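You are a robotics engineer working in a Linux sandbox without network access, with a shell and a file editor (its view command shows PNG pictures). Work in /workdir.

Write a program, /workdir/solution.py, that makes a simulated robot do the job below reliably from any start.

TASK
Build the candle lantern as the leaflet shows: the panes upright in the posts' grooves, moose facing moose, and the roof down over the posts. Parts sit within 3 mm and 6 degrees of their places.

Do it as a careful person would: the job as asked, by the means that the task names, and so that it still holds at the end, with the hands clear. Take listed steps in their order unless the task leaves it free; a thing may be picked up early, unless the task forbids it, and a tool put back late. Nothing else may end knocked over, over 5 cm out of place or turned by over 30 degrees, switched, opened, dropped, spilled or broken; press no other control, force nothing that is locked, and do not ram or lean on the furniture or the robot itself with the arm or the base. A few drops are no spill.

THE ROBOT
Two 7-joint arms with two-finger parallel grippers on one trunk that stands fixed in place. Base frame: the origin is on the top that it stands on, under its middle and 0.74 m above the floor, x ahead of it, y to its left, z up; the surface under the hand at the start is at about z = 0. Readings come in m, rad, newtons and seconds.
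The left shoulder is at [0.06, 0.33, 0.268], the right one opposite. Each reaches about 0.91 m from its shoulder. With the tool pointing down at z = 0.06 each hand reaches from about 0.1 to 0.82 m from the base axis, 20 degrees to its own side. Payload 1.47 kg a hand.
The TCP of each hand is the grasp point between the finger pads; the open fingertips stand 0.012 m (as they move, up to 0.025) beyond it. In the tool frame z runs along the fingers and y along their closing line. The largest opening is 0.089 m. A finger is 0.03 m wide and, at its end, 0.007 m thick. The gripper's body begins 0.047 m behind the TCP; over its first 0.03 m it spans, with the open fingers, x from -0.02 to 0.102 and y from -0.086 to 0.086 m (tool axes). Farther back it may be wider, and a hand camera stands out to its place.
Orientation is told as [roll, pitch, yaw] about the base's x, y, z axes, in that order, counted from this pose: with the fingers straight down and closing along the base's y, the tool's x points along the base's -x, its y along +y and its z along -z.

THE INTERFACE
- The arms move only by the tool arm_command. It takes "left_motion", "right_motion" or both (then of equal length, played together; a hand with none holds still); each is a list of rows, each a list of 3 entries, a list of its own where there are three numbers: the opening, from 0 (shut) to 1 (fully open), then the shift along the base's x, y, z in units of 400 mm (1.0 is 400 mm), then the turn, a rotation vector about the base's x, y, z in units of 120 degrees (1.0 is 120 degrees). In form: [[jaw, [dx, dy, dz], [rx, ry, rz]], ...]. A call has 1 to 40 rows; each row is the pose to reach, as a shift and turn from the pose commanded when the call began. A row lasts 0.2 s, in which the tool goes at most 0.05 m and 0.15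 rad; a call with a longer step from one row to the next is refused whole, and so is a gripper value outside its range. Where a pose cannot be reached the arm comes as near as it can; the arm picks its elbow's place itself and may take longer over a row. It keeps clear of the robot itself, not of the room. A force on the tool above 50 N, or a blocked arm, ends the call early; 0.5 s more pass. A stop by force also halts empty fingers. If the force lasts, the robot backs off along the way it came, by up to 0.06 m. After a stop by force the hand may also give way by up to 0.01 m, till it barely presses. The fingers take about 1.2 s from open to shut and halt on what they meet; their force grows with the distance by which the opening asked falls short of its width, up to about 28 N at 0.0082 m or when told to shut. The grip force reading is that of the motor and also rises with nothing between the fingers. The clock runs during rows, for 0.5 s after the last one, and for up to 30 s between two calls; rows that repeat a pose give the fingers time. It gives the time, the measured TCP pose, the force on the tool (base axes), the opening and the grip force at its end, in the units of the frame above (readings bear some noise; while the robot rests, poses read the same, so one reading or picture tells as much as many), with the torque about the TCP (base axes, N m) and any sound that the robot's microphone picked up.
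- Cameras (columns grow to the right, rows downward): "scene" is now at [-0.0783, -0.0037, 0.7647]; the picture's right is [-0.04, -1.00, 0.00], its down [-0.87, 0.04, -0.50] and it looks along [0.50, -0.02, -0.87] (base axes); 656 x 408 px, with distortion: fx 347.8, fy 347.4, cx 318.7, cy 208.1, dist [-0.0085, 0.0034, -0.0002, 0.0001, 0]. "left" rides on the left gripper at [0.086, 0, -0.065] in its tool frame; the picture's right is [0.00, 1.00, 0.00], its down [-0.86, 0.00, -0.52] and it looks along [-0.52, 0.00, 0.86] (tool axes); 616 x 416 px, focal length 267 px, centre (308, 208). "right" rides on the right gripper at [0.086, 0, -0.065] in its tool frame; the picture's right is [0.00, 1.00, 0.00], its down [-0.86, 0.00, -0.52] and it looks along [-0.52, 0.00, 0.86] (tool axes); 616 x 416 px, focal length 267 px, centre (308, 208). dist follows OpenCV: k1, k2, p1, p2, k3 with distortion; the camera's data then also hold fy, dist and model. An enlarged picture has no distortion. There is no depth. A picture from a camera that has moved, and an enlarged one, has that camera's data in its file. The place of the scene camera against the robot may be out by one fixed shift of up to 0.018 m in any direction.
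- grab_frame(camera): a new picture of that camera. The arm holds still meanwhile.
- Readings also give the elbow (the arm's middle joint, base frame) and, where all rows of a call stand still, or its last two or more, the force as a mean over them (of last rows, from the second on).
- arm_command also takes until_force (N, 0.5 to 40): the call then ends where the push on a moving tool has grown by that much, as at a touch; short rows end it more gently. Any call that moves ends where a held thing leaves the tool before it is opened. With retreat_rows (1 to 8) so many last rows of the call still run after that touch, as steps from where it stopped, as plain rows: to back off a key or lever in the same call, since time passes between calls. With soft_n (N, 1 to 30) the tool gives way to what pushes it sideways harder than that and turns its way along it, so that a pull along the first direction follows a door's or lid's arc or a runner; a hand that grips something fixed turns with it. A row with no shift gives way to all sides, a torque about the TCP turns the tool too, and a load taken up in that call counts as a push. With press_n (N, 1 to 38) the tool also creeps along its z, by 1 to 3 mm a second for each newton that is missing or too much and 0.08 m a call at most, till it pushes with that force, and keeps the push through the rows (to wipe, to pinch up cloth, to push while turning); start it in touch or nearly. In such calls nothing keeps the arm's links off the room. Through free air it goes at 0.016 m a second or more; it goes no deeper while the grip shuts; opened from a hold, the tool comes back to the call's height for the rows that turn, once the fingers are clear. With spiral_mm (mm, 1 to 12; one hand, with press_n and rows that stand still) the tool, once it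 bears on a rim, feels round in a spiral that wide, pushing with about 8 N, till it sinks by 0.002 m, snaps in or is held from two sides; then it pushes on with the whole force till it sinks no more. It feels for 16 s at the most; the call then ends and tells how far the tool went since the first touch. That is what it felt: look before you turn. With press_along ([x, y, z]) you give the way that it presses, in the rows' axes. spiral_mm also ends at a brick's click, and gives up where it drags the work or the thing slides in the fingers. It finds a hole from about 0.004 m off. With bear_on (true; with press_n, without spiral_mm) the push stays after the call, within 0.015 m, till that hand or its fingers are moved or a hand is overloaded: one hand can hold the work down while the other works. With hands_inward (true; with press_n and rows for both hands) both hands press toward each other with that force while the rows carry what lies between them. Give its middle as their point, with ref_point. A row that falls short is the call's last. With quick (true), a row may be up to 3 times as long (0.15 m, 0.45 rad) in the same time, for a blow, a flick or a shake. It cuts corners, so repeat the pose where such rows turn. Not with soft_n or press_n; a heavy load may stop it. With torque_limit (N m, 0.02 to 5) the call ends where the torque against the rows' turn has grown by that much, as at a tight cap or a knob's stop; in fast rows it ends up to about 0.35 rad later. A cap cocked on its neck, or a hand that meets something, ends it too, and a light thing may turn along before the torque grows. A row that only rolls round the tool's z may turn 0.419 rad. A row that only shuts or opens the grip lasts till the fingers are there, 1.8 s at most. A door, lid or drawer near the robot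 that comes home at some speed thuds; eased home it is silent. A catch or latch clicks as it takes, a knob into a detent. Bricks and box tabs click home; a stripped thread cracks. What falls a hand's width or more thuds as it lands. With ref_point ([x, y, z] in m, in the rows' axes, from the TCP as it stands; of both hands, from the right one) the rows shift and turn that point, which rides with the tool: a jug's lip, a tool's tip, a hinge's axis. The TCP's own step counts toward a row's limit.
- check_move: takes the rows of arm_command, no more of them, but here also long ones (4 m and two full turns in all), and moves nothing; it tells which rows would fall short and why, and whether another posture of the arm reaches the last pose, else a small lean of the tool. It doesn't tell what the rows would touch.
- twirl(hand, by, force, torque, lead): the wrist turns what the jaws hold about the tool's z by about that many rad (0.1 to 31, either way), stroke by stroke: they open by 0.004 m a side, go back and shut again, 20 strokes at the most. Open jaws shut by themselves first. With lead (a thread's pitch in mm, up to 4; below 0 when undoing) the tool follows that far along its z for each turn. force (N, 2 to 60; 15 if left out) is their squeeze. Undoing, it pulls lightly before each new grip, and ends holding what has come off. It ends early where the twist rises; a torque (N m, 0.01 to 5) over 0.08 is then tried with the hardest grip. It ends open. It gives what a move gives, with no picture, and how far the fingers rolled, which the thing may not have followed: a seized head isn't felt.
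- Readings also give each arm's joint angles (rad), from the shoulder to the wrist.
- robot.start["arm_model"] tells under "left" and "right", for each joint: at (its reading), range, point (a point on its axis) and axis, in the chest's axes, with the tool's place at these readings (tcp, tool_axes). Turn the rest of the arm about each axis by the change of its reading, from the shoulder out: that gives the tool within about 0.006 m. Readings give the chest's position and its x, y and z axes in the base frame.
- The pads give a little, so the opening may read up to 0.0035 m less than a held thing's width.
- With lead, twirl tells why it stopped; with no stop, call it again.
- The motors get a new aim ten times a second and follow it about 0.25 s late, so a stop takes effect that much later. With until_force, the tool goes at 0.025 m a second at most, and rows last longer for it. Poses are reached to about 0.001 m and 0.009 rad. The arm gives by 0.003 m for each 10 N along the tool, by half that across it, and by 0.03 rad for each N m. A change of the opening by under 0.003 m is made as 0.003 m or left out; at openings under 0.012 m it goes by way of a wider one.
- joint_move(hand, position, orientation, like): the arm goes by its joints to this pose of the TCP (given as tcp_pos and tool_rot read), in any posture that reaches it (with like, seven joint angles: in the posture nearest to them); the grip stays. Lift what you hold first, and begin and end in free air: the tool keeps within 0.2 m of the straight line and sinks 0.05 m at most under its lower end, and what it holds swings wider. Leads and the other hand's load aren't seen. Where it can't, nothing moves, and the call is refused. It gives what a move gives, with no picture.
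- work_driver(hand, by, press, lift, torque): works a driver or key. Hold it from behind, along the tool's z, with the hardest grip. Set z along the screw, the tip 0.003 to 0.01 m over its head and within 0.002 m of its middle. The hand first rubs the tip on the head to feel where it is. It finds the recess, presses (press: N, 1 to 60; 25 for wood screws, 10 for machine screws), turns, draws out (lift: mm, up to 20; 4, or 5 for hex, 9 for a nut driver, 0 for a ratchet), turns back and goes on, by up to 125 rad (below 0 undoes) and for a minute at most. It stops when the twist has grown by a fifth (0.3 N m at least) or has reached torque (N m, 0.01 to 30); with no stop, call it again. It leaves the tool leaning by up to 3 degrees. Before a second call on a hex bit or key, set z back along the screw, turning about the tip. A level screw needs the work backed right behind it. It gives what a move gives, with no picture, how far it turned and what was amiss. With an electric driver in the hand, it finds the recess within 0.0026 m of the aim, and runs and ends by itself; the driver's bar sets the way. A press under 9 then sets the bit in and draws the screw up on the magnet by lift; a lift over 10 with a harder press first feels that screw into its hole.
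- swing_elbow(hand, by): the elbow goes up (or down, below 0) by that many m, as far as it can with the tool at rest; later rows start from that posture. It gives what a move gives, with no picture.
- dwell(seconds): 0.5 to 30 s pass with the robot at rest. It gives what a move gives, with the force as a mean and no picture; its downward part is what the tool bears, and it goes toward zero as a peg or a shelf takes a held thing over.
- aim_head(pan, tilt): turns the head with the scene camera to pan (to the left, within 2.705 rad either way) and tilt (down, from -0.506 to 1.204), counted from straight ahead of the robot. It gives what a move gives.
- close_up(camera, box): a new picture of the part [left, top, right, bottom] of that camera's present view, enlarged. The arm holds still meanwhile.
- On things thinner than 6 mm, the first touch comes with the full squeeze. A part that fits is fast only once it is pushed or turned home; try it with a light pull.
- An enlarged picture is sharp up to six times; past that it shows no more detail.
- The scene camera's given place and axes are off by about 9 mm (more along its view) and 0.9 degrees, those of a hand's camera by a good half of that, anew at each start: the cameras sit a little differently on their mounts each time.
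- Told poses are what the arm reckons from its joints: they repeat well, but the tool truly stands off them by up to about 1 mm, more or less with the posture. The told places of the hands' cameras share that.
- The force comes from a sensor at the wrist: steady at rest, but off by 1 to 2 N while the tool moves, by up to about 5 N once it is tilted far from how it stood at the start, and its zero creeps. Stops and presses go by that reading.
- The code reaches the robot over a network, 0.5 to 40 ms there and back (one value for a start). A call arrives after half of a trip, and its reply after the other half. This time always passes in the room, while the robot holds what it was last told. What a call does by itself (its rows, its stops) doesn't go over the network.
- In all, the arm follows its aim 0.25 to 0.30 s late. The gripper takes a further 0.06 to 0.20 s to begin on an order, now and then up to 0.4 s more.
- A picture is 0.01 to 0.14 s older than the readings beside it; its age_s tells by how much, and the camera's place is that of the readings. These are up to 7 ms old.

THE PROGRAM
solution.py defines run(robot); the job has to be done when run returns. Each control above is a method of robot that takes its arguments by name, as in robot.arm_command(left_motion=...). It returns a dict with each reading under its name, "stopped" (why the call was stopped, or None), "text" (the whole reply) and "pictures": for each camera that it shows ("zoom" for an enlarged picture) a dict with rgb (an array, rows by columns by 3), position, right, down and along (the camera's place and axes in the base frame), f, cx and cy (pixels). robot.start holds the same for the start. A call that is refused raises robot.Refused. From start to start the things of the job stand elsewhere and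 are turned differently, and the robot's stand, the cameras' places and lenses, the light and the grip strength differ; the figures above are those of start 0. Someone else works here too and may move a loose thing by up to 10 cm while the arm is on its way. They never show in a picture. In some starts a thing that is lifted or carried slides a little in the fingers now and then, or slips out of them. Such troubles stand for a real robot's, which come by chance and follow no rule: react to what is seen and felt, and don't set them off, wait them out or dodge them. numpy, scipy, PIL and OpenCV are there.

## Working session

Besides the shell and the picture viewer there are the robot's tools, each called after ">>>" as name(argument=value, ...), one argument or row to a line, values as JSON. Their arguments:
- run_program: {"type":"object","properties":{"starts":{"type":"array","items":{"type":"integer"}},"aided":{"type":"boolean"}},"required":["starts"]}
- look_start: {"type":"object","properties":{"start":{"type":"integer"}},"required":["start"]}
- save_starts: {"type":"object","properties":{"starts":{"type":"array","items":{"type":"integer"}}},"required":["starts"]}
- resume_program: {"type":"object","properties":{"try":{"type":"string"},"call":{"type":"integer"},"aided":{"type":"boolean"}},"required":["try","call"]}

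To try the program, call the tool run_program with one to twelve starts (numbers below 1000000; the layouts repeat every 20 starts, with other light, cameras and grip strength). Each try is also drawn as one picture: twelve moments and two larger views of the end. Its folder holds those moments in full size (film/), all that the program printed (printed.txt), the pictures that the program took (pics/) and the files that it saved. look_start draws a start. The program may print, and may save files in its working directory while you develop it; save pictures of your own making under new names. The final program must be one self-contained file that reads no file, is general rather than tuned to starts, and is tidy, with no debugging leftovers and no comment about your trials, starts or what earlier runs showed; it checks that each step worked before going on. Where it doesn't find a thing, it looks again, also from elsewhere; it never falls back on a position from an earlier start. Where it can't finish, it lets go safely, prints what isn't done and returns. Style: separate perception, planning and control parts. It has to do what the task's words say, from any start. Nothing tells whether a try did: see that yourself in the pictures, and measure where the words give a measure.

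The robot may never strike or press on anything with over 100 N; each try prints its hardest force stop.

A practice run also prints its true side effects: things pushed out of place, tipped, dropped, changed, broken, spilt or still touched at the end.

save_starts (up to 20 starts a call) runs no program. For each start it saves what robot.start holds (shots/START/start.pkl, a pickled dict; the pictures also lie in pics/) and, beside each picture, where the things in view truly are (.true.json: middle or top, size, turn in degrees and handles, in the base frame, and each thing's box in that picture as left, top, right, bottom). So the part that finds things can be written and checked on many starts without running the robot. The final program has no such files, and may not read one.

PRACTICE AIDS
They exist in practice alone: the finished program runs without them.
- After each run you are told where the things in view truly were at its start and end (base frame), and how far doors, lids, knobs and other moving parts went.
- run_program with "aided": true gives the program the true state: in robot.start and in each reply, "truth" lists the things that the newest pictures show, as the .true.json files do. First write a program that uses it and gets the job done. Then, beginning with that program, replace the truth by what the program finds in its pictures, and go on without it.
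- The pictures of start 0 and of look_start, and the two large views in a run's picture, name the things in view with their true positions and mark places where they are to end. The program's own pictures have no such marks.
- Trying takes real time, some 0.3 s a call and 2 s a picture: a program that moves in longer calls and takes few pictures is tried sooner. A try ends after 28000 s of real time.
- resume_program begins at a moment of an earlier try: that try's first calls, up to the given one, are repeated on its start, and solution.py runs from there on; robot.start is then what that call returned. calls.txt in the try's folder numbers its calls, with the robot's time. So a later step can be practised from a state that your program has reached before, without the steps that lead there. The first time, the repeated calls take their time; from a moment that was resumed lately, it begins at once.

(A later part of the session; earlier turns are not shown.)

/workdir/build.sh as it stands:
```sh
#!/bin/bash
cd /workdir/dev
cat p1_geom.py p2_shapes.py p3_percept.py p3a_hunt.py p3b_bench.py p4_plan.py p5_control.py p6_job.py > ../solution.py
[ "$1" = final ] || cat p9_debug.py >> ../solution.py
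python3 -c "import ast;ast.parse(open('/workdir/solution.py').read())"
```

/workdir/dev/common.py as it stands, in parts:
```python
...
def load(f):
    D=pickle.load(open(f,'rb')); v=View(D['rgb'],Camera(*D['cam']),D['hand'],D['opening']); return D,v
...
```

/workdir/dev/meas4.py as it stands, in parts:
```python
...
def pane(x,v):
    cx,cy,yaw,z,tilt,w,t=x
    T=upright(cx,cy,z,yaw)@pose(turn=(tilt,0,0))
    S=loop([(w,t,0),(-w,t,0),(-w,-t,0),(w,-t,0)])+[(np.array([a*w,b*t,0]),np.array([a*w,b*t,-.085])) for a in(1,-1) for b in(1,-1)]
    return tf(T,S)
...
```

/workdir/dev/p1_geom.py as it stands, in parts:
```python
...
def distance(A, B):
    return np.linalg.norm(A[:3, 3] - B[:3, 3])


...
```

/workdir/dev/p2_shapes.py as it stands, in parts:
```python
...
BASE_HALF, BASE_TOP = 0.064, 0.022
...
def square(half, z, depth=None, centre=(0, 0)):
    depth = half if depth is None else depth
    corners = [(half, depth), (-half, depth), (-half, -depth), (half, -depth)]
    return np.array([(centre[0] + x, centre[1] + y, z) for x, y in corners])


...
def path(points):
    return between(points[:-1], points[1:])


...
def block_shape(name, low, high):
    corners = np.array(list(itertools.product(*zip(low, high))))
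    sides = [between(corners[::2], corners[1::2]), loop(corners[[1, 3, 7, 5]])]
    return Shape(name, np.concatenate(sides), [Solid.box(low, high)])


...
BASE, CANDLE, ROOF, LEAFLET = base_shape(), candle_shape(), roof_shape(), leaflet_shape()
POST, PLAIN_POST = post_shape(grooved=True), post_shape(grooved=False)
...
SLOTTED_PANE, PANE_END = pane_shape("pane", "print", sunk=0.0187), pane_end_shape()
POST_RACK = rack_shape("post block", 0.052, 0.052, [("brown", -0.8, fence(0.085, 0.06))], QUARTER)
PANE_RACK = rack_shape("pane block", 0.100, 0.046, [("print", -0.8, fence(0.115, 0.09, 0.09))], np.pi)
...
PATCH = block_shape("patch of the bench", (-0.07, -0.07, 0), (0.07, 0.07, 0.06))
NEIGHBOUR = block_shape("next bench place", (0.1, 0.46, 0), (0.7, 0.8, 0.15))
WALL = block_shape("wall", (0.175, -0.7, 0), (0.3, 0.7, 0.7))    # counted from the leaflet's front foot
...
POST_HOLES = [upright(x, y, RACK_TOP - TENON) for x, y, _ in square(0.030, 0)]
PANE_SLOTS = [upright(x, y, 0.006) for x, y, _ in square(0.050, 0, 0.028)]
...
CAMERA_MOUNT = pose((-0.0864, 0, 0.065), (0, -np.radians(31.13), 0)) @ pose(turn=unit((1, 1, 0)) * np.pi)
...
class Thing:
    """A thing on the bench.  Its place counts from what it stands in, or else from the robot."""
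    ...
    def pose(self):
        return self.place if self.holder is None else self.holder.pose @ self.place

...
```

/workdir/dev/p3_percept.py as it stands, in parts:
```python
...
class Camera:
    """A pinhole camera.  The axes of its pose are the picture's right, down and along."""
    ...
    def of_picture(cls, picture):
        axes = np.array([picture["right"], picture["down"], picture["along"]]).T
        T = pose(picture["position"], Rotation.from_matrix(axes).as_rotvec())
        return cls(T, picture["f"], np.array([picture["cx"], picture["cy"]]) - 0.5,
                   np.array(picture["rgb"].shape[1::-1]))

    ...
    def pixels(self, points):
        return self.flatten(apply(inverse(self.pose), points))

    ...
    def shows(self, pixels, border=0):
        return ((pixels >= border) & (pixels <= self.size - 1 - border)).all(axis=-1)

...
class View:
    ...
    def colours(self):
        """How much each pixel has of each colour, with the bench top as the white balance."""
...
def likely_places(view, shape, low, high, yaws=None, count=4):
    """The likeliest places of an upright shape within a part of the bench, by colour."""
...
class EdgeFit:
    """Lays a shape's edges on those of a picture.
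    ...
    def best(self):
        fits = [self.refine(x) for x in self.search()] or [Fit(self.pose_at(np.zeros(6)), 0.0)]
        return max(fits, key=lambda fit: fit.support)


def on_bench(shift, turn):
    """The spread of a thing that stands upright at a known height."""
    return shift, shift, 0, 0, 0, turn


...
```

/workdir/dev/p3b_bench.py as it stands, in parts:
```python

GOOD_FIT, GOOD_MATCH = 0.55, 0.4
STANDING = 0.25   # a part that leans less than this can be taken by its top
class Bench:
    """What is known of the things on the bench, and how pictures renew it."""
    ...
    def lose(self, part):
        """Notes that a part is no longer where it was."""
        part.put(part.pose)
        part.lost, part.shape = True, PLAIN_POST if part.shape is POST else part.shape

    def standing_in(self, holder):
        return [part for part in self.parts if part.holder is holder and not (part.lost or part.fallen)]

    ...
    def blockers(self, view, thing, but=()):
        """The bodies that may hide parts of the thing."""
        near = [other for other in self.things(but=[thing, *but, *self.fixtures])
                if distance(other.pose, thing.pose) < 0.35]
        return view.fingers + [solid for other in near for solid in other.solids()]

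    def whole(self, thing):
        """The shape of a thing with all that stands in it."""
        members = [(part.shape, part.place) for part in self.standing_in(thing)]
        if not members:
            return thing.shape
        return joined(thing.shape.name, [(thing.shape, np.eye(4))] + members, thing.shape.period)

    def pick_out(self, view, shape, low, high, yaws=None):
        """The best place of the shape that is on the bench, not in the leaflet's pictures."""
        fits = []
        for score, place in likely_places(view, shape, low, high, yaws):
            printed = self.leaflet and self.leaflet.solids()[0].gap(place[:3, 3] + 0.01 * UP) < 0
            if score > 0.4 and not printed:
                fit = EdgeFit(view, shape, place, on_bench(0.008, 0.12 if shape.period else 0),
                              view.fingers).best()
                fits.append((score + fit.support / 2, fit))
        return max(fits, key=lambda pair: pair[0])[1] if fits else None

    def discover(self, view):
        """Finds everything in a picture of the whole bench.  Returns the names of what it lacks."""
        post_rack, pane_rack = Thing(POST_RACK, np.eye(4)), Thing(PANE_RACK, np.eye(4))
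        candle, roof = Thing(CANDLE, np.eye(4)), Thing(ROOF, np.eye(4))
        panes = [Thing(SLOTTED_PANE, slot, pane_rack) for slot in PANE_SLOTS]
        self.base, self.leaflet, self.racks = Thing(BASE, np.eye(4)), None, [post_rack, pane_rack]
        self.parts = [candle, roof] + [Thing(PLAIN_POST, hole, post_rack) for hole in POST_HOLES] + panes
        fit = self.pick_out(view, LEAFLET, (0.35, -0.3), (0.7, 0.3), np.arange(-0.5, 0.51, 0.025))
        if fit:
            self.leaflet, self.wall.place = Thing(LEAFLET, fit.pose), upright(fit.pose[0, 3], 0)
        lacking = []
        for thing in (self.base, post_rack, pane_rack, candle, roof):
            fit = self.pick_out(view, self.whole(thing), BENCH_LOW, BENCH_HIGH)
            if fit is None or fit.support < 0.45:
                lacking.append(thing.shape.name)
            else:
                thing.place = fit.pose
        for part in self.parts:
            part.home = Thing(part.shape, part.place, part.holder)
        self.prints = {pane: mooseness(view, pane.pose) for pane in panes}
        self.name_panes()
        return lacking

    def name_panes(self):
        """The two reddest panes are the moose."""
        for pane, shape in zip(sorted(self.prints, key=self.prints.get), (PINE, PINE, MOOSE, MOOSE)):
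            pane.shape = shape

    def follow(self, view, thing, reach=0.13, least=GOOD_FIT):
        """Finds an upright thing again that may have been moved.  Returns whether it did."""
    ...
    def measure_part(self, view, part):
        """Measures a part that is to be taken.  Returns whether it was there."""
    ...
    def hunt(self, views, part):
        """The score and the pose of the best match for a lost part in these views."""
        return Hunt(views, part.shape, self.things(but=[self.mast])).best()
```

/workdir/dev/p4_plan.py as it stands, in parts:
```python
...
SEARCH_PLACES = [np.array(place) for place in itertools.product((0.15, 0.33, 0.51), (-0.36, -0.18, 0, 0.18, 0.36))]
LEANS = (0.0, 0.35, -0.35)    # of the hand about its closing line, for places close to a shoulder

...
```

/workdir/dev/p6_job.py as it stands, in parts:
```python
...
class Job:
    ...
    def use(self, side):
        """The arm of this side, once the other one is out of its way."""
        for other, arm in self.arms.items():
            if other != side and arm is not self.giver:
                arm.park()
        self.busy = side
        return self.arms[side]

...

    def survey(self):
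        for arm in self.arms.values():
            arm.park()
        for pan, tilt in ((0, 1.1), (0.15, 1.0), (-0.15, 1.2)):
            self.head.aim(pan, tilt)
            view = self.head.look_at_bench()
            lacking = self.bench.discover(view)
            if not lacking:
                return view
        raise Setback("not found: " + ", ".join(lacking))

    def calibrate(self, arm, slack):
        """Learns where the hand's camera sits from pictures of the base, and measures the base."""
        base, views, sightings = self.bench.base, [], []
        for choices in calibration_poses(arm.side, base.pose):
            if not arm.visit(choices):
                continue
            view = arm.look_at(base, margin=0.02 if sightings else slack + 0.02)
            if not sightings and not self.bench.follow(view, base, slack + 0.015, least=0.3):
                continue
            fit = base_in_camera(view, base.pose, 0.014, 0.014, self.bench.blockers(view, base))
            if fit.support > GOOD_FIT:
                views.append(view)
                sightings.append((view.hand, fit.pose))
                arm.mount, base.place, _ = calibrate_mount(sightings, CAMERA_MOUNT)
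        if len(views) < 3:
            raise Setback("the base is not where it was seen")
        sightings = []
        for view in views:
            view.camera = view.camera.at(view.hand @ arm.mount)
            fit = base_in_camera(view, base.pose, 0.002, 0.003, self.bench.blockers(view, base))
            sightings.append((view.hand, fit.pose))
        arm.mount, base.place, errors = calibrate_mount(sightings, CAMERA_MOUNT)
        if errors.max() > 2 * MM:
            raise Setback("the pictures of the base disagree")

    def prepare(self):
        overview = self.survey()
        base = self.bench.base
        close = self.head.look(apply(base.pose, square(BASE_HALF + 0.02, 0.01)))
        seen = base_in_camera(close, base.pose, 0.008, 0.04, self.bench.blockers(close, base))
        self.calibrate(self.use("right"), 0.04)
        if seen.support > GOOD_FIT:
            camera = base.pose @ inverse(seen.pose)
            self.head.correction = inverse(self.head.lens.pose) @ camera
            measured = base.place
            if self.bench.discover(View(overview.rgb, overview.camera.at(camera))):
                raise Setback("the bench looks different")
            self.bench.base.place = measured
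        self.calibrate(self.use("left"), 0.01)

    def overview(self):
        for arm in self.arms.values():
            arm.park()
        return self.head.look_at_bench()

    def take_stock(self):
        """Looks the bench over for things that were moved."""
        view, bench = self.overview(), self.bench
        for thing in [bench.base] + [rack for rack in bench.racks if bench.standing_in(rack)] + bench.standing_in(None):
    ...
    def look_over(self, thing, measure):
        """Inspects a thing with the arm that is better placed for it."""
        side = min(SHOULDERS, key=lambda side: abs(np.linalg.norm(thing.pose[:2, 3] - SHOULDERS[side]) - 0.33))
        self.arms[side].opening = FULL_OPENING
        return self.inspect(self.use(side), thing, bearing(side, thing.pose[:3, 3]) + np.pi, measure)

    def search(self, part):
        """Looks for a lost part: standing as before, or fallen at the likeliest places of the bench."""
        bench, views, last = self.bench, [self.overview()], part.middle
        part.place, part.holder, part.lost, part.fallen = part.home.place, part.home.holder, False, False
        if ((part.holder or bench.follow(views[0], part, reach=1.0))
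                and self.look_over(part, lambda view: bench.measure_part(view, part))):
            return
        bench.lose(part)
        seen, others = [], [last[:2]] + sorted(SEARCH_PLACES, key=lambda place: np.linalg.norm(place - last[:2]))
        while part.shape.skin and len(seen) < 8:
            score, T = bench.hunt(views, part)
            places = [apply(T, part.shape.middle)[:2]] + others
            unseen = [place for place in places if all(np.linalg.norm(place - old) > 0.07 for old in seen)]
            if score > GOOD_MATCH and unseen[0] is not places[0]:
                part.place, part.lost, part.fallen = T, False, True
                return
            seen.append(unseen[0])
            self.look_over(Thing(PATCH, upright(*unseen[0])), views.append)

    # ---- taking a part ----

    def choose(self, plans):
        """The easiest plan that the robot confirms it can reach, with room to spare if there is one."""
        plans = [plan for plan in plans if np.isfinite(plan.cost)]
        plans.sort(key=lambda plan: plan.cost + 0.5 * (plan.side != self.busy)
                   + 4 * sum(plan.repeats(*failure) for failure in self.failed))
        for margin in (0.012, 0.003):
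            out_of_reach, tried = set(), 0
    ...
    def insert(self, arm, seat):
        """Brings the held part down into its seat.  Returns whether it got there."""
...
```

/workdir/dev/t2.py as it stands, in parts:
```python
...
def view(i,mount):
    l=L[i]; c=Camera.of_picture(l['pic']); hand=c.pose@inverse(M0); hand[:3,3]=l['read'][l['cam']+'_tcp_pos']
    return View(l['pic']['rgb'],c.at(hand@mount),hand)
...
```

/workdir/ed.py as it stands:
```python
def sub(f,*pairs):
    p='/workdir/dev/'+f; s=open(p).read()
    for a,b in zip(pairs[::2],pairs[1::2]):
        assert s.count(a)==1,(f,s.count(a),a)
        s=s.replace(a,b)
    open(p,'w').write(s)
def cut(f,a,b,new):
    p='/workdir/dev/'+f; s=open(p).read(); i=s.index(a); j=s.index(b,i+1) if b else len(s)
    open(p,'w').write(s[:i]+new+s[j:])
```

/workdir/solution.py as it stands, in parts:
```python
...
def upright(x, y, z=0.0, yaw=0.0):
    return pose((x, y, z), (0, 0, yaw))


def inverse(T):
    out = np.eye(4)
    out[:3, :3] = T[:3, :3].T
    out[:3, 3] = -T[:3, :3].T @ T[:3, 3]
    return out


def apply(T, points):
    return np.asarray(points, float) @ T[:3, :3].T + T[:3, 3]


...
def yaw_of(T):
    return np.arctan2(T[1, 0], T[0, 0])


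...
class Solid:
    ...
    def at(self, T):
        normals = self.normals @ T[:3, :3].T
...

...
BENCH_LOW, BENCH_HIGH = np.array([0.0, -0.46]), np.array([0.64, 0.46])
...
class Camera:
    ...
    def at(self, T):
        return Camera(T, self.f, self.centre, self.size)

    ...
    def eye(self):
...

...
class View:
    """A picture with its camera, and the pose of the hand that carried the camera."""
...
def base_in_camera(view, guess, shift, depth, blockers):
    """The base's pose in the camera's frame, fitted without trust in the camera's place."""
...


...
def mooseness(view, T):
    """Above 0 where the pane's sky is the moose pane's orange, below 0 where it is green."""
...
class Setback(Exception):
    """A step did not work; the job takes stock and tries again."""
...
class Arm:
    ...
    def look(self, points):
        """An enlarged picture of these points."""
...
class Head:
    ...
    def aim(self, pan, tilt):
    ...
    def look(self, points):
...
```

View /workdir/m1.png

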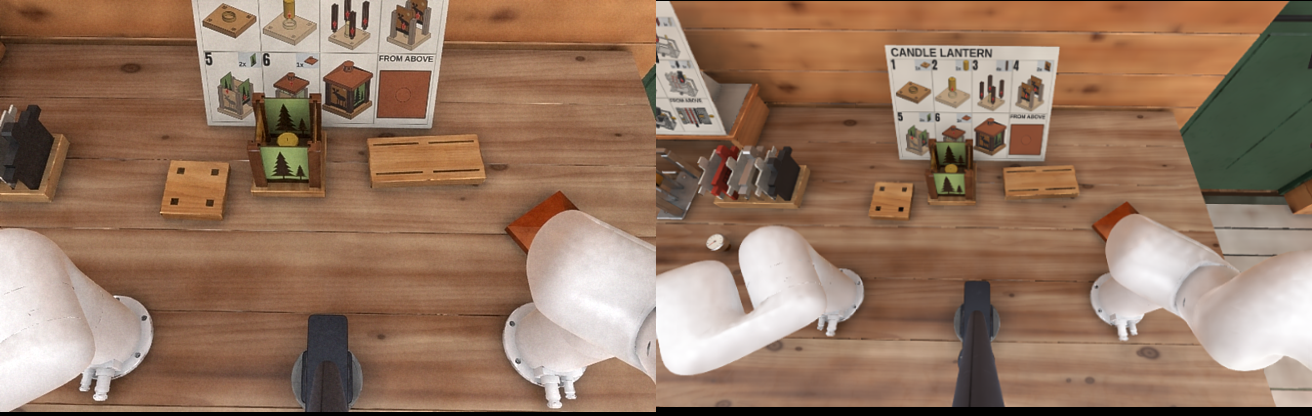

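```bash
cd /workdir && python3 - <<'E'
import sys; sys.path.insert(0,'/workdir')
from ed import *
sub('p2_shapes.py', '''NEIGHBOUR = ''', '''REGION = block_shape("region of the bench", (-0.2, -0.2, 0), (0.2, 0.2, 0.22))
NEIGHBOUR = ''')
sub('p4_plan.py', '''LEANS = (0.0''', '''LOOKOUTS = [np.array(place) for place in ((0.27, -0.33), (0.27, 0.33), (0.27, 0), (0.43, -0.25), (0.43, 0.25))]
LEANS = (0.0''')
cut('p3b_bench.py', '    def discover(self, view):', '    def name_panes(self):', '''    def discover(self, view):
        """Starts afresh from a picture of the whole bench.  What it does not show is noted as lost."""
        post_rack, pane_rack = Thing(POST_RACK, np.eye(4)), Thing(PANE_RACK, np.eye(4))
        candle, roof = Thing(CANDLE, np.eye(4)), Thing(ROOF, np.eye(4))
        self.base, self.leaflet, self.racks = Thing(BASE, np.eye(4)), None, [post_rack, pane_rack]
        self.parts = ([candle, roof] + [Thing(PLAIN_POST, hole, post_rack) for hole in POST_HOLES]
                      + [Thing(SLOTTED_PANE, slot, pane_rack) for slot in PANE_SLOTS])
        fit = self.pick_out(view, LEAFLET, (0.35, -0.3), (0.7, 0.3), np.arange(-0.5, 0.51, 0.025))
        if fit:
            self.leaflet, self.wall.place = Thing(LEAFLET, fit.pose), upright(fit.pose[0, 3], 0)
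        for thing in (self.base, post_rack, pane_rack, candle, roof):
            thing.lost = not self.locate(view, thing, least=0.45)

    def locate(self, view, thing, least=GOOD_FIT):
        """Finds an upright thing anywhere on the bench, with what stands in it.  Returns whether it did."""
        fit = self.pick_out(view, self.whole(thing), BENCH_LOW - 0.05, BENCH_HIGH + 0.05)
        if fit is None or fit.support < least:
            return False
        thing.place, thing.lost = fit.pose, False
        for part in [thing] + self.standing_in(thing):
            part.home = Thing(part.shape, part.place, part.holder)
        if thing.shape is PANE_RACK:
            self.prints = {pane: mooseness(view, pane.pose) for pane in self.standing_in(thing)}
            self.name_panes()
        return True

''')
cut('p6_job.py', '    def survey(self):', '    def calibrate(self, arm, slack):', '')
cut('p6_job.py', '    def prepare(self):', '    def overview(self):', '''    def prepare(self):
        """Finds all the things, and learns from the base where the three cameras truly sit."""
        bench = self.bench
        self.head.aim(0, 1.1)
        overview = self.overview()
        bench.discover(overview)
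        base = bench.base
        if base.lost:
            self.look_around(base)
        close = self.head.look(apply(base.pose, square(BASE_HALF + 0.02, 0.01)))
        seen = base_in_camera(close, base.pose, 0.008, 0.04, bench.blockers(close, base))
        self.calibrate(self.use("right"), 0.04)
        if seen.support > GOOD_FIT:
            camera = base.pose @ inverse(seen.pose)
            self.head.correction = inverse(self.head.lens.pose) @ camera
            bench.discover(View(overview.rgb, overview.camera.at(camera)))
            bench.base = base
        self.calibrate(self.use("left"), 0.01)
        for thing in bench.racks + bench.parts:
            if thing.lost:
                self.look_around(thing)

''')
cut('p6_job.py', '    def search(self, part):', '    # ---- taking a part ----', '''    def look_around(self, thing):
        """Finds an upright thing that is hidden from the head, with the hands' cameras."""
        for place in sorted(LOOKOUTS, key=lambda place: np.linalg.norm(place - thing.pose[:2, 3])):
            if self.look_over(Thing(REGION, upright(*place)), lambda view: self.bench.locate(view, thing)):
                return
        raise Setback(f"the {thing.shape.name} is not to be found")

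    def search(self, part):
        """Looks for a lost part: standing as before, or fallen at the likeliest places of the bench."""
        bench, views, last = self.bench, [self.overview()], part.middle
        part.place, part.holder, part.lost, part.fallen = part.home.place, part.home.holder, False, False
        if ((part.holder or bench.follow(views[0], part, reach=1.0))
                and self.look_over(part, lambda view: bench.measure_part(view, part))):
            return
        bench.lose(part)
        if part.shape is ROOF:
            return self.look_around(part)
        seen, others = [], [last[:2]] + sorted(SEARCH_PLACES, key=lambda place: np.linalg.norm(place - last[:2]))
        while len(seen) < 8:
            score, T = bench.hunt(views, part)
            places = [apply(T, part.shape.middle)[:2]] + others
            unseen = [place for place in places if all(np.linalg.norm(place - old) > 0.07 for old in seen)]
            if score > GOOD_MATCH and unseen[0] is not places[0]:
                part.place, part.lost, part.fallen = T, False, True
                return
            seen.append(unseen[0])
            self.look_over(Thing(PATCH, upright(*unseen[0])), views.append)

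''')
E
grep -n "survey" dev/p*.py; ./build.sh
cat > dev/x_blind.py <<'E'

# ---- dev only: the head is made blind to chosen things
_loc = Bench.locate
def _loc2(b, view, thing, **k):
    if view.hand is None and thing.shape in _BLIND: return False
    r = _loc(b, view, thing, **k)
    if view.hand is not None: print('  locate', thing.shape.name, r, (thing.pose[:2, 3] * 1e3).round(), round(np.degrees(yaw_of(thing.pose))))
    return r
Bench.locate = _loc2
_BLIND = (BASE, POST_RACK, PANE_RACK, CANDLE, ROOF)
E
cat dev/x_blind.py >> solution.py
```

```text
(no output)
```

>>> run_program(
  starts=[2,7,10,17],
  aided=true,
)

```text
start 2: the program ran to its end; ended at 797 s after 677 calls; force stops 0; side effects: none; picture: runs/031_start2/film.png
truly, at the start (base frame, m): lantern base middle [0.173, 0.182, 0.017], turned 53.0 degrees; pillar candle middle [0.432, 0.108, 0.03], turned -107.0 degrees; grooved post middle [0.371, 0.268, 0.075], turned -75.0 degrees; grooved post middle [0.429, 0.283, 0.075], turned 15.0 degrees; grooved post middle [0.386, 0.21, 0.075], turned 15.0 degrees; grooved post middle [0.444, 0.225, 0.075], turned -165.0 degrees; moose pane middle [0.326, -0.146, 0.062], turned -80.0 degrees; pine pane middle [0.344, -0.245, 0.062], turned -80.0 degrees; moose pane middle [0.398, -0.235, 0.062], turned -80.0 degrees; pine pane middle [0.381, -0.137, 0.062], turned -80.0 degrees; copper roof middle [0.195, -0.164, 0.035], turned 145.0 degrees; post block middle [0.408, 0.247, 0.012], turned -75.0 degrees; lantern leaflet middle [0.609, 0.003, 0.133], turned -89.0 degrees; pane block middle [0.362, -0.191, 0.012], turned -80.0 degrees; end plate middle [0.451, 0.502, 0.071], turned -90.0 degrees; filter pad middle [0.451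, 0.537, 0.071], turned -90.0 degrees
truly, at the end (base frame, m): lantern base middle [0.173, 0.182, 0.017], turned 53.0 degrees; pillar candle middle [0.432, 0.108, 0.03], turned -107.0 degrees; grooved post middle [0.371, 0.268, 0.075], turned -75.0 degrees; grooved post middle [0.429, 0.283, 0.075], turned 15.0 degrees; grooved post middle [0.386, 0.21, 0.075], turned 15.0 degrees; grooved post middle [0.444, 0.225, 0.075], turned -165.0 degrees; moose pane middle [0.326, -0.146, 0.062], turned -80.0 degrees; pine pane middle [0.344, -0.245, 0.062], turned -80.0 degrees; moose pane middle [0.398, -0.235, 0.062], turned -80.0 degrees; pine pane middle [0.381, -0.137, 0.062], turned -80.0 degrees; copper roof middle [0.195, -0.164, 0.035], turned 145.0 degrees; pressure gauge middle [0.276, 0.64, 0.021], turned -90.0 degrees; filter pad middle [0.451, 0.537, 0.071], turned -90.0 degrees; hollow frame middle [0.451, 0.572, 0.071], turned -90.0 degrees; end plate middle [0.451, 0.502, 0.071], turned -90.0 degrees; filter pad middle [0.451, 0.607, 0.071], turned -90.0 degrees

  locate base True [172. 182.] 53
  locate post block True [408. 246.] 14
  locate pane block False [0. 0.] 0
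  locate pane block False [0. 0.] 0
  locate pane block False [0. 0.] 0
  locate pane block False [0. 0.] 0
  locate pane block False [0. 0.] 0
  locate pane block False [0. 0.] 0
  locate pane block False [0. 0.] 0
  locate pane block False [0. 0.] 0
  locate pane block False [0. 0.] 0
  locate pane block False [0. 0.] 0
Setback: the pane block is not to be found
  locate base True [174. 181.] 52
  locate post block True [406. 247.] 15
  locate pane block False [0. 0.] 0
  locate pane block False [0. 0.] 0
  locate pane block False [0. 0.] 0
  locate pane block False [0. 0.] 0
  locate pane block False [0. 0.] 0
  locate pane block False [0. 0.] 0
  locate pane block False [0. 0.] 0
  locate pane block False [0. 0.] 0
  locate pane block False [0. 0.] 0
  locate pane block False [0. 0.] 0
Setback: the pane block is not to be found
  locate base True [172. 182.] 52
  locate post block True [407. 247.] 14
  locate pane block False [0. 0.] 0
  locate pane block False [0. 0.] 0
  locate pane block False [0. 0.] 0
  locate pane block False [0. 0.] 0
  locate pane block False [0. 0.] 0
  locate pane block False [0. 0.] 0
  locate pane block False [0. 0.] 0
  locate pane block False [0. 0.] 0
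  locate pane block False [0. 0.] 0
  locate pane block False [0. 0.] 0
Setback: the pane block is not to be found
  locate base True [173. 182.] 52
  locate post block True [408. 247.] 14
  locate pane block False [0. 0.] 0
  locate pane block False [0. 0.] 0
  locate pane block False [0. 0.] 0
  locate pane block False [0. 0.] 0
  locate pane block False [0. 0.] 0
  locate pane block False [0. 0.] 0
  locate pane block False [0. 0.] 0
  locate pane block False [0. 0.] 0
  locate pane block False [0. 0.] 0
  locate pane block False [0. 0.] 0
Setback: the pane block is not to be found
  locate base True [173. 182.] 52
  locate post block True [407. 247.] 15
  locate pane block False [0. 0.] 0
  locate pane block False [0. 0.] 0
  locate pane block False [0. 0.] 0
  locate pane block False [0. 0.] 0
  locate pane block False [0. 0.] 0
  locate pane block False [0. 0.] 0
  locate pane block False [0. 0.] 0
  locate pane block False [0. 0.] 0
  locate pane block False [0. 0.] 0
  locate pane block False [0. 0.] 0
Setback: the pane block is not to be found
Not done: candle, post, post, post, post, moose pane, moose pane, pine pane, pine pane, roof
real 979s, 677 calls

start 7: the program ran to its end; ended at 830 s after 692 calls; force stops 0; side effects: none; picture: runs/031_start7/film.png
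truly, at the start (base frame, m): lantern base middle [0.179, 0.084, 0.017], turned -49.0 degrees; pillar candle middle [0.375, -0.077, 0.03], turned 78.0 degrees; grooved post middle [0.288, 0.336, 0.075], turned -118.0 degrees; grooved post middle [0.341, 0.308, 0.075], turned -28.0 degrees; grooved post middle [0.26, 0.283, 0.075], turned -28.0 degrees; grooved post middle [0.313, 0.255, 0.075], turned 152.0 degrees; moose pane middle [0.27, -0.185, 0.062], turned -82.0 degrees; pine pane middle [0.283, -0.284, 0.062], turned -82.0 degrees; moose pane middle [0.338, -0.276, 0.062], turned -82.0 degrees; pine pane middle [0.325, -0.177, 0.062], turned -82.0 degrees; copper roof middle [0.055, -0.145, 0.035], turned -116.0 degrees; lantern leaflet middle [0.549, 0.052, 0.133], turned -88.0 degrees; post block middle [0.301, 0.296, 0.012], turned -118.0 degrees; pane block middle [0.304, -0.23, 0.012], turned -82.0 degrees; end plate middle [0.351, 0.552, 0.071], turned -90.0 degrees; filter pad middle [0.351, 0.587, 0.071], turned -90.0 degrees
truly, at the end (base frame, m): lantern base middle [0.179, 0.084, 0.017], turned -49.0 degrees; pillar candle middle [0.375, -0.077, 0.03], turned 78.0 degrees; grooved post middle [0.288, 0.336, 0.075], turned -118.0 degrees; grooved post middle [0.341, 0.308, 0.075], turned -28.0 degrees; grooved post middle [0.26, 0.283, 0.075], turned -28.0 degrees; grooved post middle [0.313, 0.255, 0.075], turned 152.0 degrees; moose pane middle [0.27, -0.185, 0.062], turned -82.0 degrees; pine pane middle [0.283, -0.284, 0.062], turned -82.0 degrees; moose pane middle [0.338, -0.276, 0.062], turned -82.0 degrees; pine pane middle [0.325, -0.177, 0.062], turned -82.0 degrees; copper roof middle [0.055, -0.145, 0.035], turned -116.0 degrees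; end plate middle [0.351, 0.552, 0.071], turned -90.0 degrees; filter pad middle [0.351, 0.587, 0.071], turned -90.0 degrees; hollow frame middle [0.351, 0.622, 0.071], turned -90.0 degrees; filter pad middle [0.351, 0.657, 0.071], turned -90.0 degrees; waffle plate middle [0.351, 0.692, 0.071], turned 90.0 degrees
0
  locate pane block False [0. 0.] 0
  locate pane block False [0. 0.] 0
  locate pane block False [0. 0.] 0
  locate pane block False [0. 0.] 0
  locate pane block False [0. 0.] 0
  locate pane block False [0. 0.] 0
  locate pane block False [0. 0.] 0
  locate pane block False [0. 0.] 0
  locate pane block False [0. 0.] 0
Setback: the pane block is not to be found
  locate base True [179.  84.] 41
  locate post block False [0. 0.] 0
  locate post block True [300. 296.] 62
  locate pane block False [0. 0.] 0
  locate pane block False [0. 0.] 0
  locate pane block False [0. 0.] 0
  locate pane block False [0. 0.] 0
  locate pane block False [0. 0.] 0
  locate pane block False [0. 0.] 0
  locate pane block False [0. 0.] 0
  locate pane block False [0. 0.] 0
  locate pane block False [0. 0.] 0
  locate pane block False [0. 0.] 0
Setback: the pane block is not to be found
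  locate base True [179.  84.] 41
  locate post block False [0. 0.] 0
  locate post block True [300. 296.] 62
  locate pane block False [0. 0.] 0
  locate pane block False [0. 0.] 0
  locate pane block False [0. 0.] 0
  locate pane block False [0. 0.] 0
  locate pane block False [0. 0.] 0
  locate pane block False [0. 0.] 0
  locate pane block False [0. 0.] 0
  locate pane block False [0. 0.] 0
  locate pane block False [0. 0.] 0
  locate pane block False [0. 0.] 0
Setback: the pane block is not to be found
  locate base True [179.  84.] 41
  locate post block False [0. 0.] 0
  locate post block True [301. 296.] 62
  locate pane block False [0. 0.] 0
  locate pane block False [0. 0.] 0
  locate pane block False [0. 0.] 0
  locate pane block False [0. 0.] 0
  locate pane block False [0. 0.] 0
  locate pane block False [0. 0.] 0
  locate pane block False [0. 0.] 0
  locate pane block False [0. 0.] 0
  locate pane block False [0. 0.] 0
  locate pane block False [0. 0.] 0
Setback: the pane block is not to be found
  locate base True [179.  84.] 41
  locate post block True [379. 416.] 83
  locate pane block False [0. 0.] 0
  locate pane block False [0. 0.] 0
  locate pane block False [0. 0.] 0
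  locate pane block False [0. 0.] 0
  locate pane block False [0. 0.] 0
  locate pane block False [0. 0.] 0
  locate pane block False [0. 0.] 0
  locate pane block False [0. 0.] 0
  locate pane block False [0. 0.] 0
  locate pane block False [0. 0.] 0
Setback: the pane block is not to be found
Not done: candle, post, post, post, post, moose pane, moose pane, pine pane, pine pane, roof
real 1035s, 692 calls

start 10: the program ran to its end; ended at 525 s after 383 calls; force stops 0; side effects: none; picture: runs/031_start10/film.png
truly, at the start (base frame, m): lantern base middle [0.44, 0.021, 0.017], turned 7.0 degrees; pillar candle middle [0.125, 0.076, 0.03], turned 13.0 degrees; grooved post middle [0.335, 0.251, 0.075], turned -56.0 degrees; grooved post middle [0.385, 0.284, 0.075], turned 34.0 degrees; grooved post middle [0.368, 0.201, 0.075], turned 34.0 degrees; grooved post middle [0.418, 0.234, 0.075], turned -146.0 degrees; moose pane middle [0.457, -0.172, 0.062], turned -92.0 degrees; pine pane middle [0.455, -0.272, 0.062], turned -92.0 degrees; moose pane middle [0.51, -0.274, 0.062], turned -92.0 degrees; pine pane middle [0.513, -0.174, 0.062], turned -92.0 degrees; copper roof middle [0.271, -0.153, 0.035], turned 125.0 degrees; post block middle [0.376, 0.243, 0.012], turned -56.0 degrees; lantern leaflet middle [0.657, 0.022, 0.133], turned -91.0 degrees; pane block middle [0.484, -0.223, 0.012], turned -92.0 degrees; end plate middle [0.451, 0.502, 0.071], turned -90.0 degrees; filter pad middle [0.451, 0.537, 0.071], turned -90.0 degrees
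truly, at the end (base frame, m): lantern base middle [0.44, 0.021, 0.017], turned 7.0 degrees; grooved post middle [0.389, 0.061, 0.073], turned 97.0 degrees; grooved post middle [0.481, 0.072, 0.073], turned 7.0 degrees; grooved post middle [0.491, -0.019, 0.073], turned -83.0 degrees; grooved post middle [0.4, -0.03, 0.073], turned -172.0 degrees; moose pane middle [0.435, 0.067, 0.078], turned 7.0 degrees; pine pane middle [0.486, 0.027, 0.078], turned -83.0 degrees; pine pane middle [0.395, 0.016, 0.078], turned -83.0 degrees; copper roof middle [0.44, 0.021, 0.16], turned 97.0 degrees; pressure gauge middle [0.276, 0.64, 0.021], turned -90.0 degrees; filter pad middle [0.451, 0.537, 0.071], turned -90.0 degrees; hollow frame middle [0.451, 0.572, 0.071], turned -90.0 degrees; end plate middle [0.451, 0.502, 0.071], turned -90.0 degrees; filter pad middle [0.451, 0.607, 0.071], turned -90.0 degrees; waffle plate middle [0.451, 0.642, 0.071], turned 90.0 degrees; filter pad middle [0.451, 0.677, 0.071], turned -90.0 degrees
  locate base True [439.  14.] 7
  locate post block False [0. 0.] 0
  locate post block False [0. 0.] 0
  locate post block False [0. 0.] 0
  locate post block False [0. 0.] 0
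  locate post block True [376. 243.] 34
  locate pane block False [0. 0.] 0
  locate pane block False [0. 0.] 0
  locate pane block False [0. 0.] 0
  locate pane block True [ 485. -224.] 89
  locate candle False [0. 0.] 0
  locate candle True [124.  74.] 0
  locate roof True [ 272. -153.] 35
The lantern is built.
real 810s, 383 calls

start 17: the program ran to its end; ended at 821 s after 677 calls; force stops 0; side effects: none; picture: runs/031_start17/film.png
truly, at the start (base frame, m): lantern base middle [0.214, 0.15, 0.017], turned -36.0 degrees; pillar candle middle [0.292, -0.072, 0.03], turned -1.0 degrees; grooved post middle [0.412, 0.08, 0.075], turned -120.0 degrees; grooved post middle [0.464, 0.05, 0.075], turned -30.0 degrees; grooved post middle [0.382, 0.028, 0.075], turned -30.0 degrees; grooved post middle [0.433, -0.002, 0.075], turned 150.0 degrees; moose pane middle [0.391, -0.252, 0.062], turned -121.0 degrees; pine pane middle [0.339, -0.337, 0.062], turned -121.0 degrees; moose pane middle [0.387, -0.366, 0.062], turned -121.0 degrees; pine pane middle [0.439, -0.281, 0.062], turned -121.0 degrees; copper roof middle [0.098, -0.186, 0.035], turned -120.0 degrees; pane block middle [0.389, -0.309, 0.012], turned -121.0 degrees; post block middle [0.423, 0.039, 0.012], turned -120.0 degrees; lantern leaflet middle [0.639, -0.082, 0.133], turned -91.0 degrees; end plate middle [0.451, 0.402, 0.071], turned -90.0 degrees
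truly, at the end (base frame, m): lantern base middle [0.214, 0.15, 0.017], turned -36.0 degrees; pillar candle middle [0.292, -0.072, 0.03], turned -1.0 degrees; grooved post middle [0.412, 0.08, 0.075], turned -120.0 degrees; grooved post middle [0.464, 0.05, 0.075], turned -30.0 degrees; grooved post middle [0.382, 0.028, 0.075], turned -30.0 degrees; grooved post middle [0.433, -0.002, 0.075], turned 150.0 degrees; moose pane middle [0.391, -0.252, 0.062], turned -121.0 degrees; pine pane middle [0.339, -0.337, 0.062], turned -121.0 degrees; moose pane middle [0.387, -0.366, 0.062], turned -121.0 degrees; pine pane middle [0.439, -0.281, 0.062], turned -121.0 degrees; copper roof middle [0.098, -0.186, 0.035], turned -120.0 degrees; pressure gauge middle [0.276, 0.54, 0.021], turned -90.0 degrees; waffle plate middle [0.451, 0.542, 0.071], turned 90.0 degrees; filter pad middle [0.451, 0.507, 0.071], turned -90.0 degrees; filter pad middle [0.451, 0.577, 0.071], turned -90.0 degrees; hollow frame middle [0.451, 0.472, 0.071], turned -90.0 degrees

  locate base True [213. 149.] 54
  locate post block True [422.  38.] 60
  locate pane block False [0. 0.] 0
  locate pane block False [0. 0.] 0
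  locate pane block False [0. 0.] 0
  locate pane block False [0. 0.] 0
  locate pane block False [0. 0.] 0
  locate pane block False [0. 0.] 0
  locate pane block False [0. 0.] 0
  locate pane block False [0. 0.] 0
  locate pane block False [0. 0.] 0
  locate pane block False [0. 0.] 0
Setback: the pane block is not to be found
  locate base True [215. 149.] 54
  locate post block True [423.  38.] 59
  locate pane block False [0. 0.] 0
  locate pane block False [0. 0.] 0
  locate pane block False [0. 0.] 0
  locate pane block False [0. 0.] 0
  locate pane block False [0. 0.] 0
  locate pane block False [0. 0.] 0
  locate pane block False [0. 0.] 0
  locate pane block False [0. 0.] 0
  locate pane block False [0. 0.] 0
  locate pane block False [0. 0.] 0
Setback: the pane block is not to be found
  locate base True [215. 148.] 54
  locate post block True [423.  37.] 59
  locate pane block False [0. 0.] 0
  locate pane block False [0. 0.] 0
  locate pane block False [0. 0.] 0
  locate pane block False [0. 0.] 0
  locate pane block False [0. 0.] 0
  locate pane block False [0. 0.] 0
  locate pane block False [0. 0.] 0
  locate pane block False [0. 0.] 0
  locate pane block False [0. 0.] 0
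  locate pane block False [0. 0.] 0
Setback: the pane block is not to be found
  locate base True [215. 150.] 54
  locate post block True [421.  39.] 60
  locate pane block False [0. 0.] 0
  locate pane block False [0. 0.] 0
  locate pane block False [0. 0.] 0
  locate pane block False [0. 0.] 0
  locate pane block False [0. 0.] 0
  locate pane block False [0. 0.] 0
  locate pane block False [0. 0.] 0
  locate pane block False [0. 0.] 0
  locate pane block False [0. 0.] 0
  locate pane block False [0. 0.] 0
Setback: the pane block is not to be found
  locate base True [212. 149.] 54
  locate post block True [423.  39.] 59
  locate pane block False [0. 0.] 0
  locate pane block False [0. 0.] 0
  locate pane block False [0. 0.] 0
  locate pane block False [0. 0.] 0
  locate pane block False [0. 0.] 0
  locate pane block False [0. 0.] 0
  locate pane block False [0. 0.] 0
  locate pane block False [0. 0.] 0
  locate pane block False [0. 0.] 0
  locate pane block False [0. 0.] 0
Setback: the pane block is not to be found
Not done: candle, post, post, post, post, moose pane, moose pane, pine pane, pine pane, roof
real 987s, 677 calls
```

```bash
cd /workdir && cat > dev/t23.py <<'E'
exec(open('dev/common.py').read())
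from multiprocessing import Pool
TR={2:dict(base=(173,182,53),candle=(432,108,0),roof=(195,-164,145),post=(408,247,-75),pane=(362,-191,-80),leaf=(543,3)),
7:dict(base=(179,84,-49),candle=(375,-77,0),roof=(55,-145,-116),post=(301,296,-118),pane=(304,-230,-82),leaf=(483,52)),
17:dict(base=(214,150,-36),candle=(292,-72,0),roof=(98,-186,-120),post=(423,39,-120),pane=(389,-309,-121),leaf=(573,-82))}
def views(s):
    out=[]
    for f in sorted(glob.glob(f'runs/031_start{s}/pics/*_zoom.json')):
        d=json.load(open(f)); d['rgb']=np.array(Image.open(f[:-4]+'png').convert('RGB')); c=Camera.of_picture(d)
        if abs(c.eye[2]-0.345)<0.008 and c.f<330 and all(np.linalg.norm(c.eye-v.camera.eye)>0.02 for v in out):
            out.append(View(d['rgb'],c,c.pose@inverse(CAMERA_MOUNT),0.089))
    return out
def one(s):
    t=TR[s]; b=Bench(); txt=''
    pr,ar=Thing(POST_RACK,np.eye(4)),Thing(PANE_RACK,np.eye(4)); b.parts=[Thing(PLAIN_POST,h,pr) for h in POST_HOLES]+[Thing(SLOTTED_PANE,h,ar) for h in PANE_SLOTS]
    b.leaflet=Thing(LEAFLET,upright(t['leaf'][0]/1e3,t['leaf'][1]/1e3))
    for v in views(s):
        txt+='%d eye %s'%(s,(v.camera.eye[:2]*1e3).round())
        for k,th in (('base',Thing(BASE,np.eye(4))),('post',pr),('pane',ar),('candle',Thing(CANDLE,np.eye(4))),('roof',Thing(ROOF,np.eye(4)))):
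            T=upright(t[k][0]/1e3,t[k][1]/1e3,0,np.radians(t[k][2])); sh=b.whole(th)
            vis=v.camera.shows(v.camera.pixels(apply(T,sh.skeleton))).mean()
            fit=b.pick_out(v,sh,BENCH_LOW-.05,BENCH_HIGH+.05)
            res='-' if fit is None else '%s%.2f'%('OK' if distance(fit.pose,T)<.012 else 'XX',fit.support)
            if vis>.7 and not res.startswith('OK'):
                sc=likely_places(v,sh,T[:2,3]-.008,T[:2,3]+.008,np.array([yaw_of(T)]),1)[0][0]
                res+='(c%.2f e%.2f)'%(sc,EdgeFit(v,sh,T,on_bench(.008,.12 if sh.period else 0),v.fingers).best().support)
            if vis>.7 or res!='-': txt+=' | %s %s'%(k,res)
        txt+='\n'
    return txt
if __name__=='__main__':
    print(''.join(Pool(2).map(one,list(TR))))
E
timeout 550 python3 dev/t23.py
```

```text
2 eye [334. -98.] | base OK0.93 | post OK0.87 | candle OK0.92 | roof OK0.79
2 eye [387.   6.] | base OK0.92 | post XX0.49 | pane -(c0.28 e0.64) | roof OK0.95
2 eye [ 385. -329.] | post XX0.41 | pane -(c0.21 e0.62) | roof OK0.92
2 eye [ 352. -474.] | base XX0.33(c0.30 e0.88) | post XX0.00(c0.57 e0.00) | pane -(c0.23 e0.75) | candle OK0.00 | roof OK0.76
2 eye [387. 329.] | base OK0.91 | post OK0.80
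2 eye [354. 186.] | base OK0.88 | post OK0.74
2 eye [ 543. -225.] | base OK1.00 | post XX0.46 | pane -(c0.38 e0.71) | candle XX0.47 | roof OK0.42
2 eye [ 464. -139.] | base XX0.38 | post XX0.50 | pane -(c0.26 e0.69) | candle XX0.48 | roof OK0.79
2 eye [544. 227.] | base OK0.96 | post OK0.82 | candle OK0.89 | roof XX0.40
2 eye [509. 336.] | base OK0.96 | post OK0.78 | pane -(c0.21 e0.80) | candle OK0.92 | roof XX0.48(c0.46 e0.93)
7 eye [332. -98.] | base OK0.92 | post XX0.58(c0.38 e0.63) | candle OK0.64 | roof OK0.84
7 eye [386.   4.] | base OK0.89 | post OK0.73 | pane -(c0.24 e0.60) | candle OK0.71 | roof OK0.80
7 eye [ 388. -329.] | base OK0.79 | post XX0.44 | pane -(c0.30 e0.68) | candle OK0.83 | roof OK0.91
7 eye [ 354. -474.] | base OK0.83 | post XX0.51 | pane -(c0.19 e0.72) | candle -(c0.00 e0.00) | roof OK0.48
7 eye [386. 329.] | base OK0.95 | post OK0.79 | roof XX0.38(c0.55 e0.81)
7 eye [353. 186.] | base OK0.93 | post OK0.83
7 eye [ 544. -225.] | base OK0.90 | post XX0.45 | pane XX0.43(c0.39 e0.79) | candle XX0.53(c0.25 e0.89) | roof XX0.40(c0.54 e0.85)
7 eye [ 466. -139.] | base XX0.48 | post XX0.45 | pane -(c0.38 e0.66) | candle XX0.55 | roof OK0.92
7 eye [544. 225.] | base OK0.98 | post OK0.80 | candle -(c0.35 e0.72) | roof OK0.71
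7 eye [508. 336.] | base OK0.95 | post OK0.73 | pane XX0.49(c0.19 e0.78) | candle XX0.00(c0.25 e0.24) | roof OK0.76
17 eye [332. -98.] | base OK0.83 | post OK0.73 | candle OK0.74 | roof OK0.90
17 eye [386.   5.] | base OK0.75 | post OK0.81 | candle OK0.83 | roof OK0.81
17 eye [ 388. -331.] | post XX0.50 | pane -(c0.12 e0.70) | candle -(c0.38 e0.96) | roof OK0.82
17 eye [ 354. -475.] | base -(c0.32 e0.81) | post XX0.45(c0.43 e0.91) | pane -(c0.15 e0.62) | candle -(c0.29 e0.87) | roof OK0.80
17 eye [386. 330.] | base OK0.93
17 eye [353. 186.] | base OK0.87
17 eye [ 544. -226.] | base OK0.82 | post OK0.71 | pane -(c0.15 e0.74) | candle -(c0.34 e0.88) | roof OK0.76
17 eye [ 465. -140.] | post XX0.53 | pane -(c0.17 e0.73) | candle OK0.91 | roof OK0.83
17 eye [543. 227.] | base OK0.81 | post OK0.78 | candle -(c0.35 e0.78) | roof XX0.36
17 eye [507. 337.] | base OK0.82 | post OK0.87 | pane -(c0.02 e0.00) | candle -(c0.22 e1.00) | roof XX0.53(c0.53 e0.91)
```

```bash
cd /workdir && python3 - <<'E'
import sys; sys.path.insert(0,'/workdir')
from ed import *
sub('p3b_bench.py', '''        """The best place of the shape that is on the bench, not in the leaflet's pictures."""
        fits = []
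''', '''        """The best place of the shape that is on the bench, not in the leaflet's pictures.  Seen from
        above by a hand, things show less of their colours."""
        fits, faint = [], 0.4 if view.hand is None else 0.15
''', 'if score > 0.4 and not printed:', 'if score > faint and not printed:',
'def locate(self, view, thing, least=GOOD_FIT):', 'def locate(self, view, thing, least=SURE_FIT):',
'GOOD_FIT, GOOD_MATCH = 0.55, 0.4', 'GOOD_FIT, SURE_FIT, GOOD_MATCH = 0.55, 0.65, 0.4')
E
timeout 570 python3 dev/t23.py | sed 's/(c[^)]*)//g'
```

```text
2 eye [334. -98.] | base OK0.93 | post OK0.87 | pane XX0.45 | candle OK0.92 | roof OK0.79
2 eye [387.   6.] | base OK0.92 | post XX0.49 | pane OK0.65 | candle XX0.47 | roof OK0.95
2 eye [ 385. -329.] | base XX0.42 | post XX0.41 | pane OK0.62 | roof OK0.92
2 eye [ 352. -474.] | base XX0.33 | post XX0.00 | pane OK0.72 | candle OK0.00 | roof OK0.76
2 eye [387. 329.] | base OK0.91 | post OK0.80 | pane XX0.46 | roof XX0.60
2 eye [354. 186.] | base OK0.88 | post OK0.74 | pane XX0.46 | roof XX0.51
2 eye [ 543. -225.] | base OK1.00 | post XX0.46 | pane OK0.75 | candle XX0.47 | roof OK0.42
2 eye [ 464. -139.] | base XX0.53 | post XX0.50 | pane XX0.43 | candle XX0.48 | roof OK0.79
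2 eye [544. 227.] | base OK0.96 | post OK0.82 | pane XX0.48 | candle OK0.89 | roof XX0.40
2 eye [509. 336.] | base OK0.96 | post OK0.78 | pane XX0.47 | candle OK0.92 | roof XX0.48
7 eye [332. -98.] | base OK0.92 | post XX0.58 | pane OK0.56 | candle OK0.64 | roof OK0.84
7 eye [386.   4.] | base OK0.89 | post OK0.73 | pane XX0.41 | candle OK0.71 | roof OK0.80
7 eye [ 388. -329.] | base OK0.79 | post XX0.44 | pane OK0.68 | candle OK0.83 | roof OK0.91
7 eye [ 354. -474.] | base OK0.83 | post XX0.51 | pane OK0.74 | candle - | roof OK0.48
7 eye [386. 329.] | base OK0.95 | post OK0.79 | pane XX0.40 | roof XX0.38
7 eye [353. 186.] | base OK0.93 | post OK0.83 | pane XX0.47 | roof XX0.51
7 eye [ 544. -225.] | base OK0.90 | post XX0.45 | pane OK0.80 | candle XX0.53 | roof XX0.40
7 eye [ 466. -139.] | base XX0.48 | post XX0.45 | pane OK0.54 | candle XX0.55 | roof OK0.92
7 eye [544. 225.] | base OK0.98 | post OK0.80 | pane XX0.34 | candle OK0.73 | roof OK0.71
7 eye [508. 336.] | base OK0.95 | post OK0.73 | pane XX0.49 | candle XX0.00 | roof OK0.76
17 eye [332. -98.] | base OK0.83 | post OK0.73 | pane XX0.40 | candle OK0.74 | roof OK0.90
17 eye [386.   5.] | base OK0.75 | post OK0.81 | pane XX0.41 | candle OK0.83 | roof OK0.81
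17 eye [ 388. -331.] | base XX0.53 | post XX0.50 | pane - | candle OK0.97 | roof OK0.82
17 eye [ 354. -475.] | base XX0.56 | post XX0.45 | pane OK0.72 | candle OK0.88 | roof OK0.80
17 eye [386. 330.] | base OK0.93 | post XX0.53 | pane XX0.40 | roof XX0.49
17 eye [353. 186.] | base OK0.87 | post XX0.49 | roof XX0.46
17 eye [ 544. -226.] | base OK0.82 | post OK0.71 | pane OK0.48 | candle OK0.86 | roof OK0.76
17 eye [ 465. -140.] | base XX0.45 | post XX0.53 | pane OK0.73 | candle OK0.91 | roof OK0.83
17 eye [543. 227.] | base OK0.81 | post OK0.78 | pane XX0.48 | candle OK0.78 | roof XX0.36
17 eye [507. 337.] | base OK0.82 | post OK0.87 | pane XX0.44 | candle XX0.45 | roof XX0.53
```

```bash
cd /workdir && python3 - <<'E'
import sys; sys.path.insert(0,'/workdir')
from ed import *
sub('p3b_bench.py', 'self.whole(thing), BENCH_LOW - 0.05, BENCH_HIGH + 0.05)', 'self.whole(thing), BENCH_LOW, BENCH_HIGH)')
E
cat > dev/x_blind.py <<'E'

# ---- dev only: the head is made blind to all things (not in layout 3)
_loc = Bench.locate; _BLIND = []
def _loc2(b, view, thing, **k):
    if view.hand is None and _BLIND: return False
    r = _loc(b, view, thing, **k)
    if view.hand is not None and r: print('  located', thing.shape.name, (thing.pose[:2, 3] * 1e3).round())
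    return r
Bench.locate = _loc2
_run3 = run
def run(robot):
    if not any(t['name'] == 'pillar candle' and t['centre'][1] > 0.35 for t in robot.start['truth']): _BLIND.append(1)
    _run3(robot)
E
./build.sh; cat dev/x_blind.py >> solution.py
```

```text
(no output)
```

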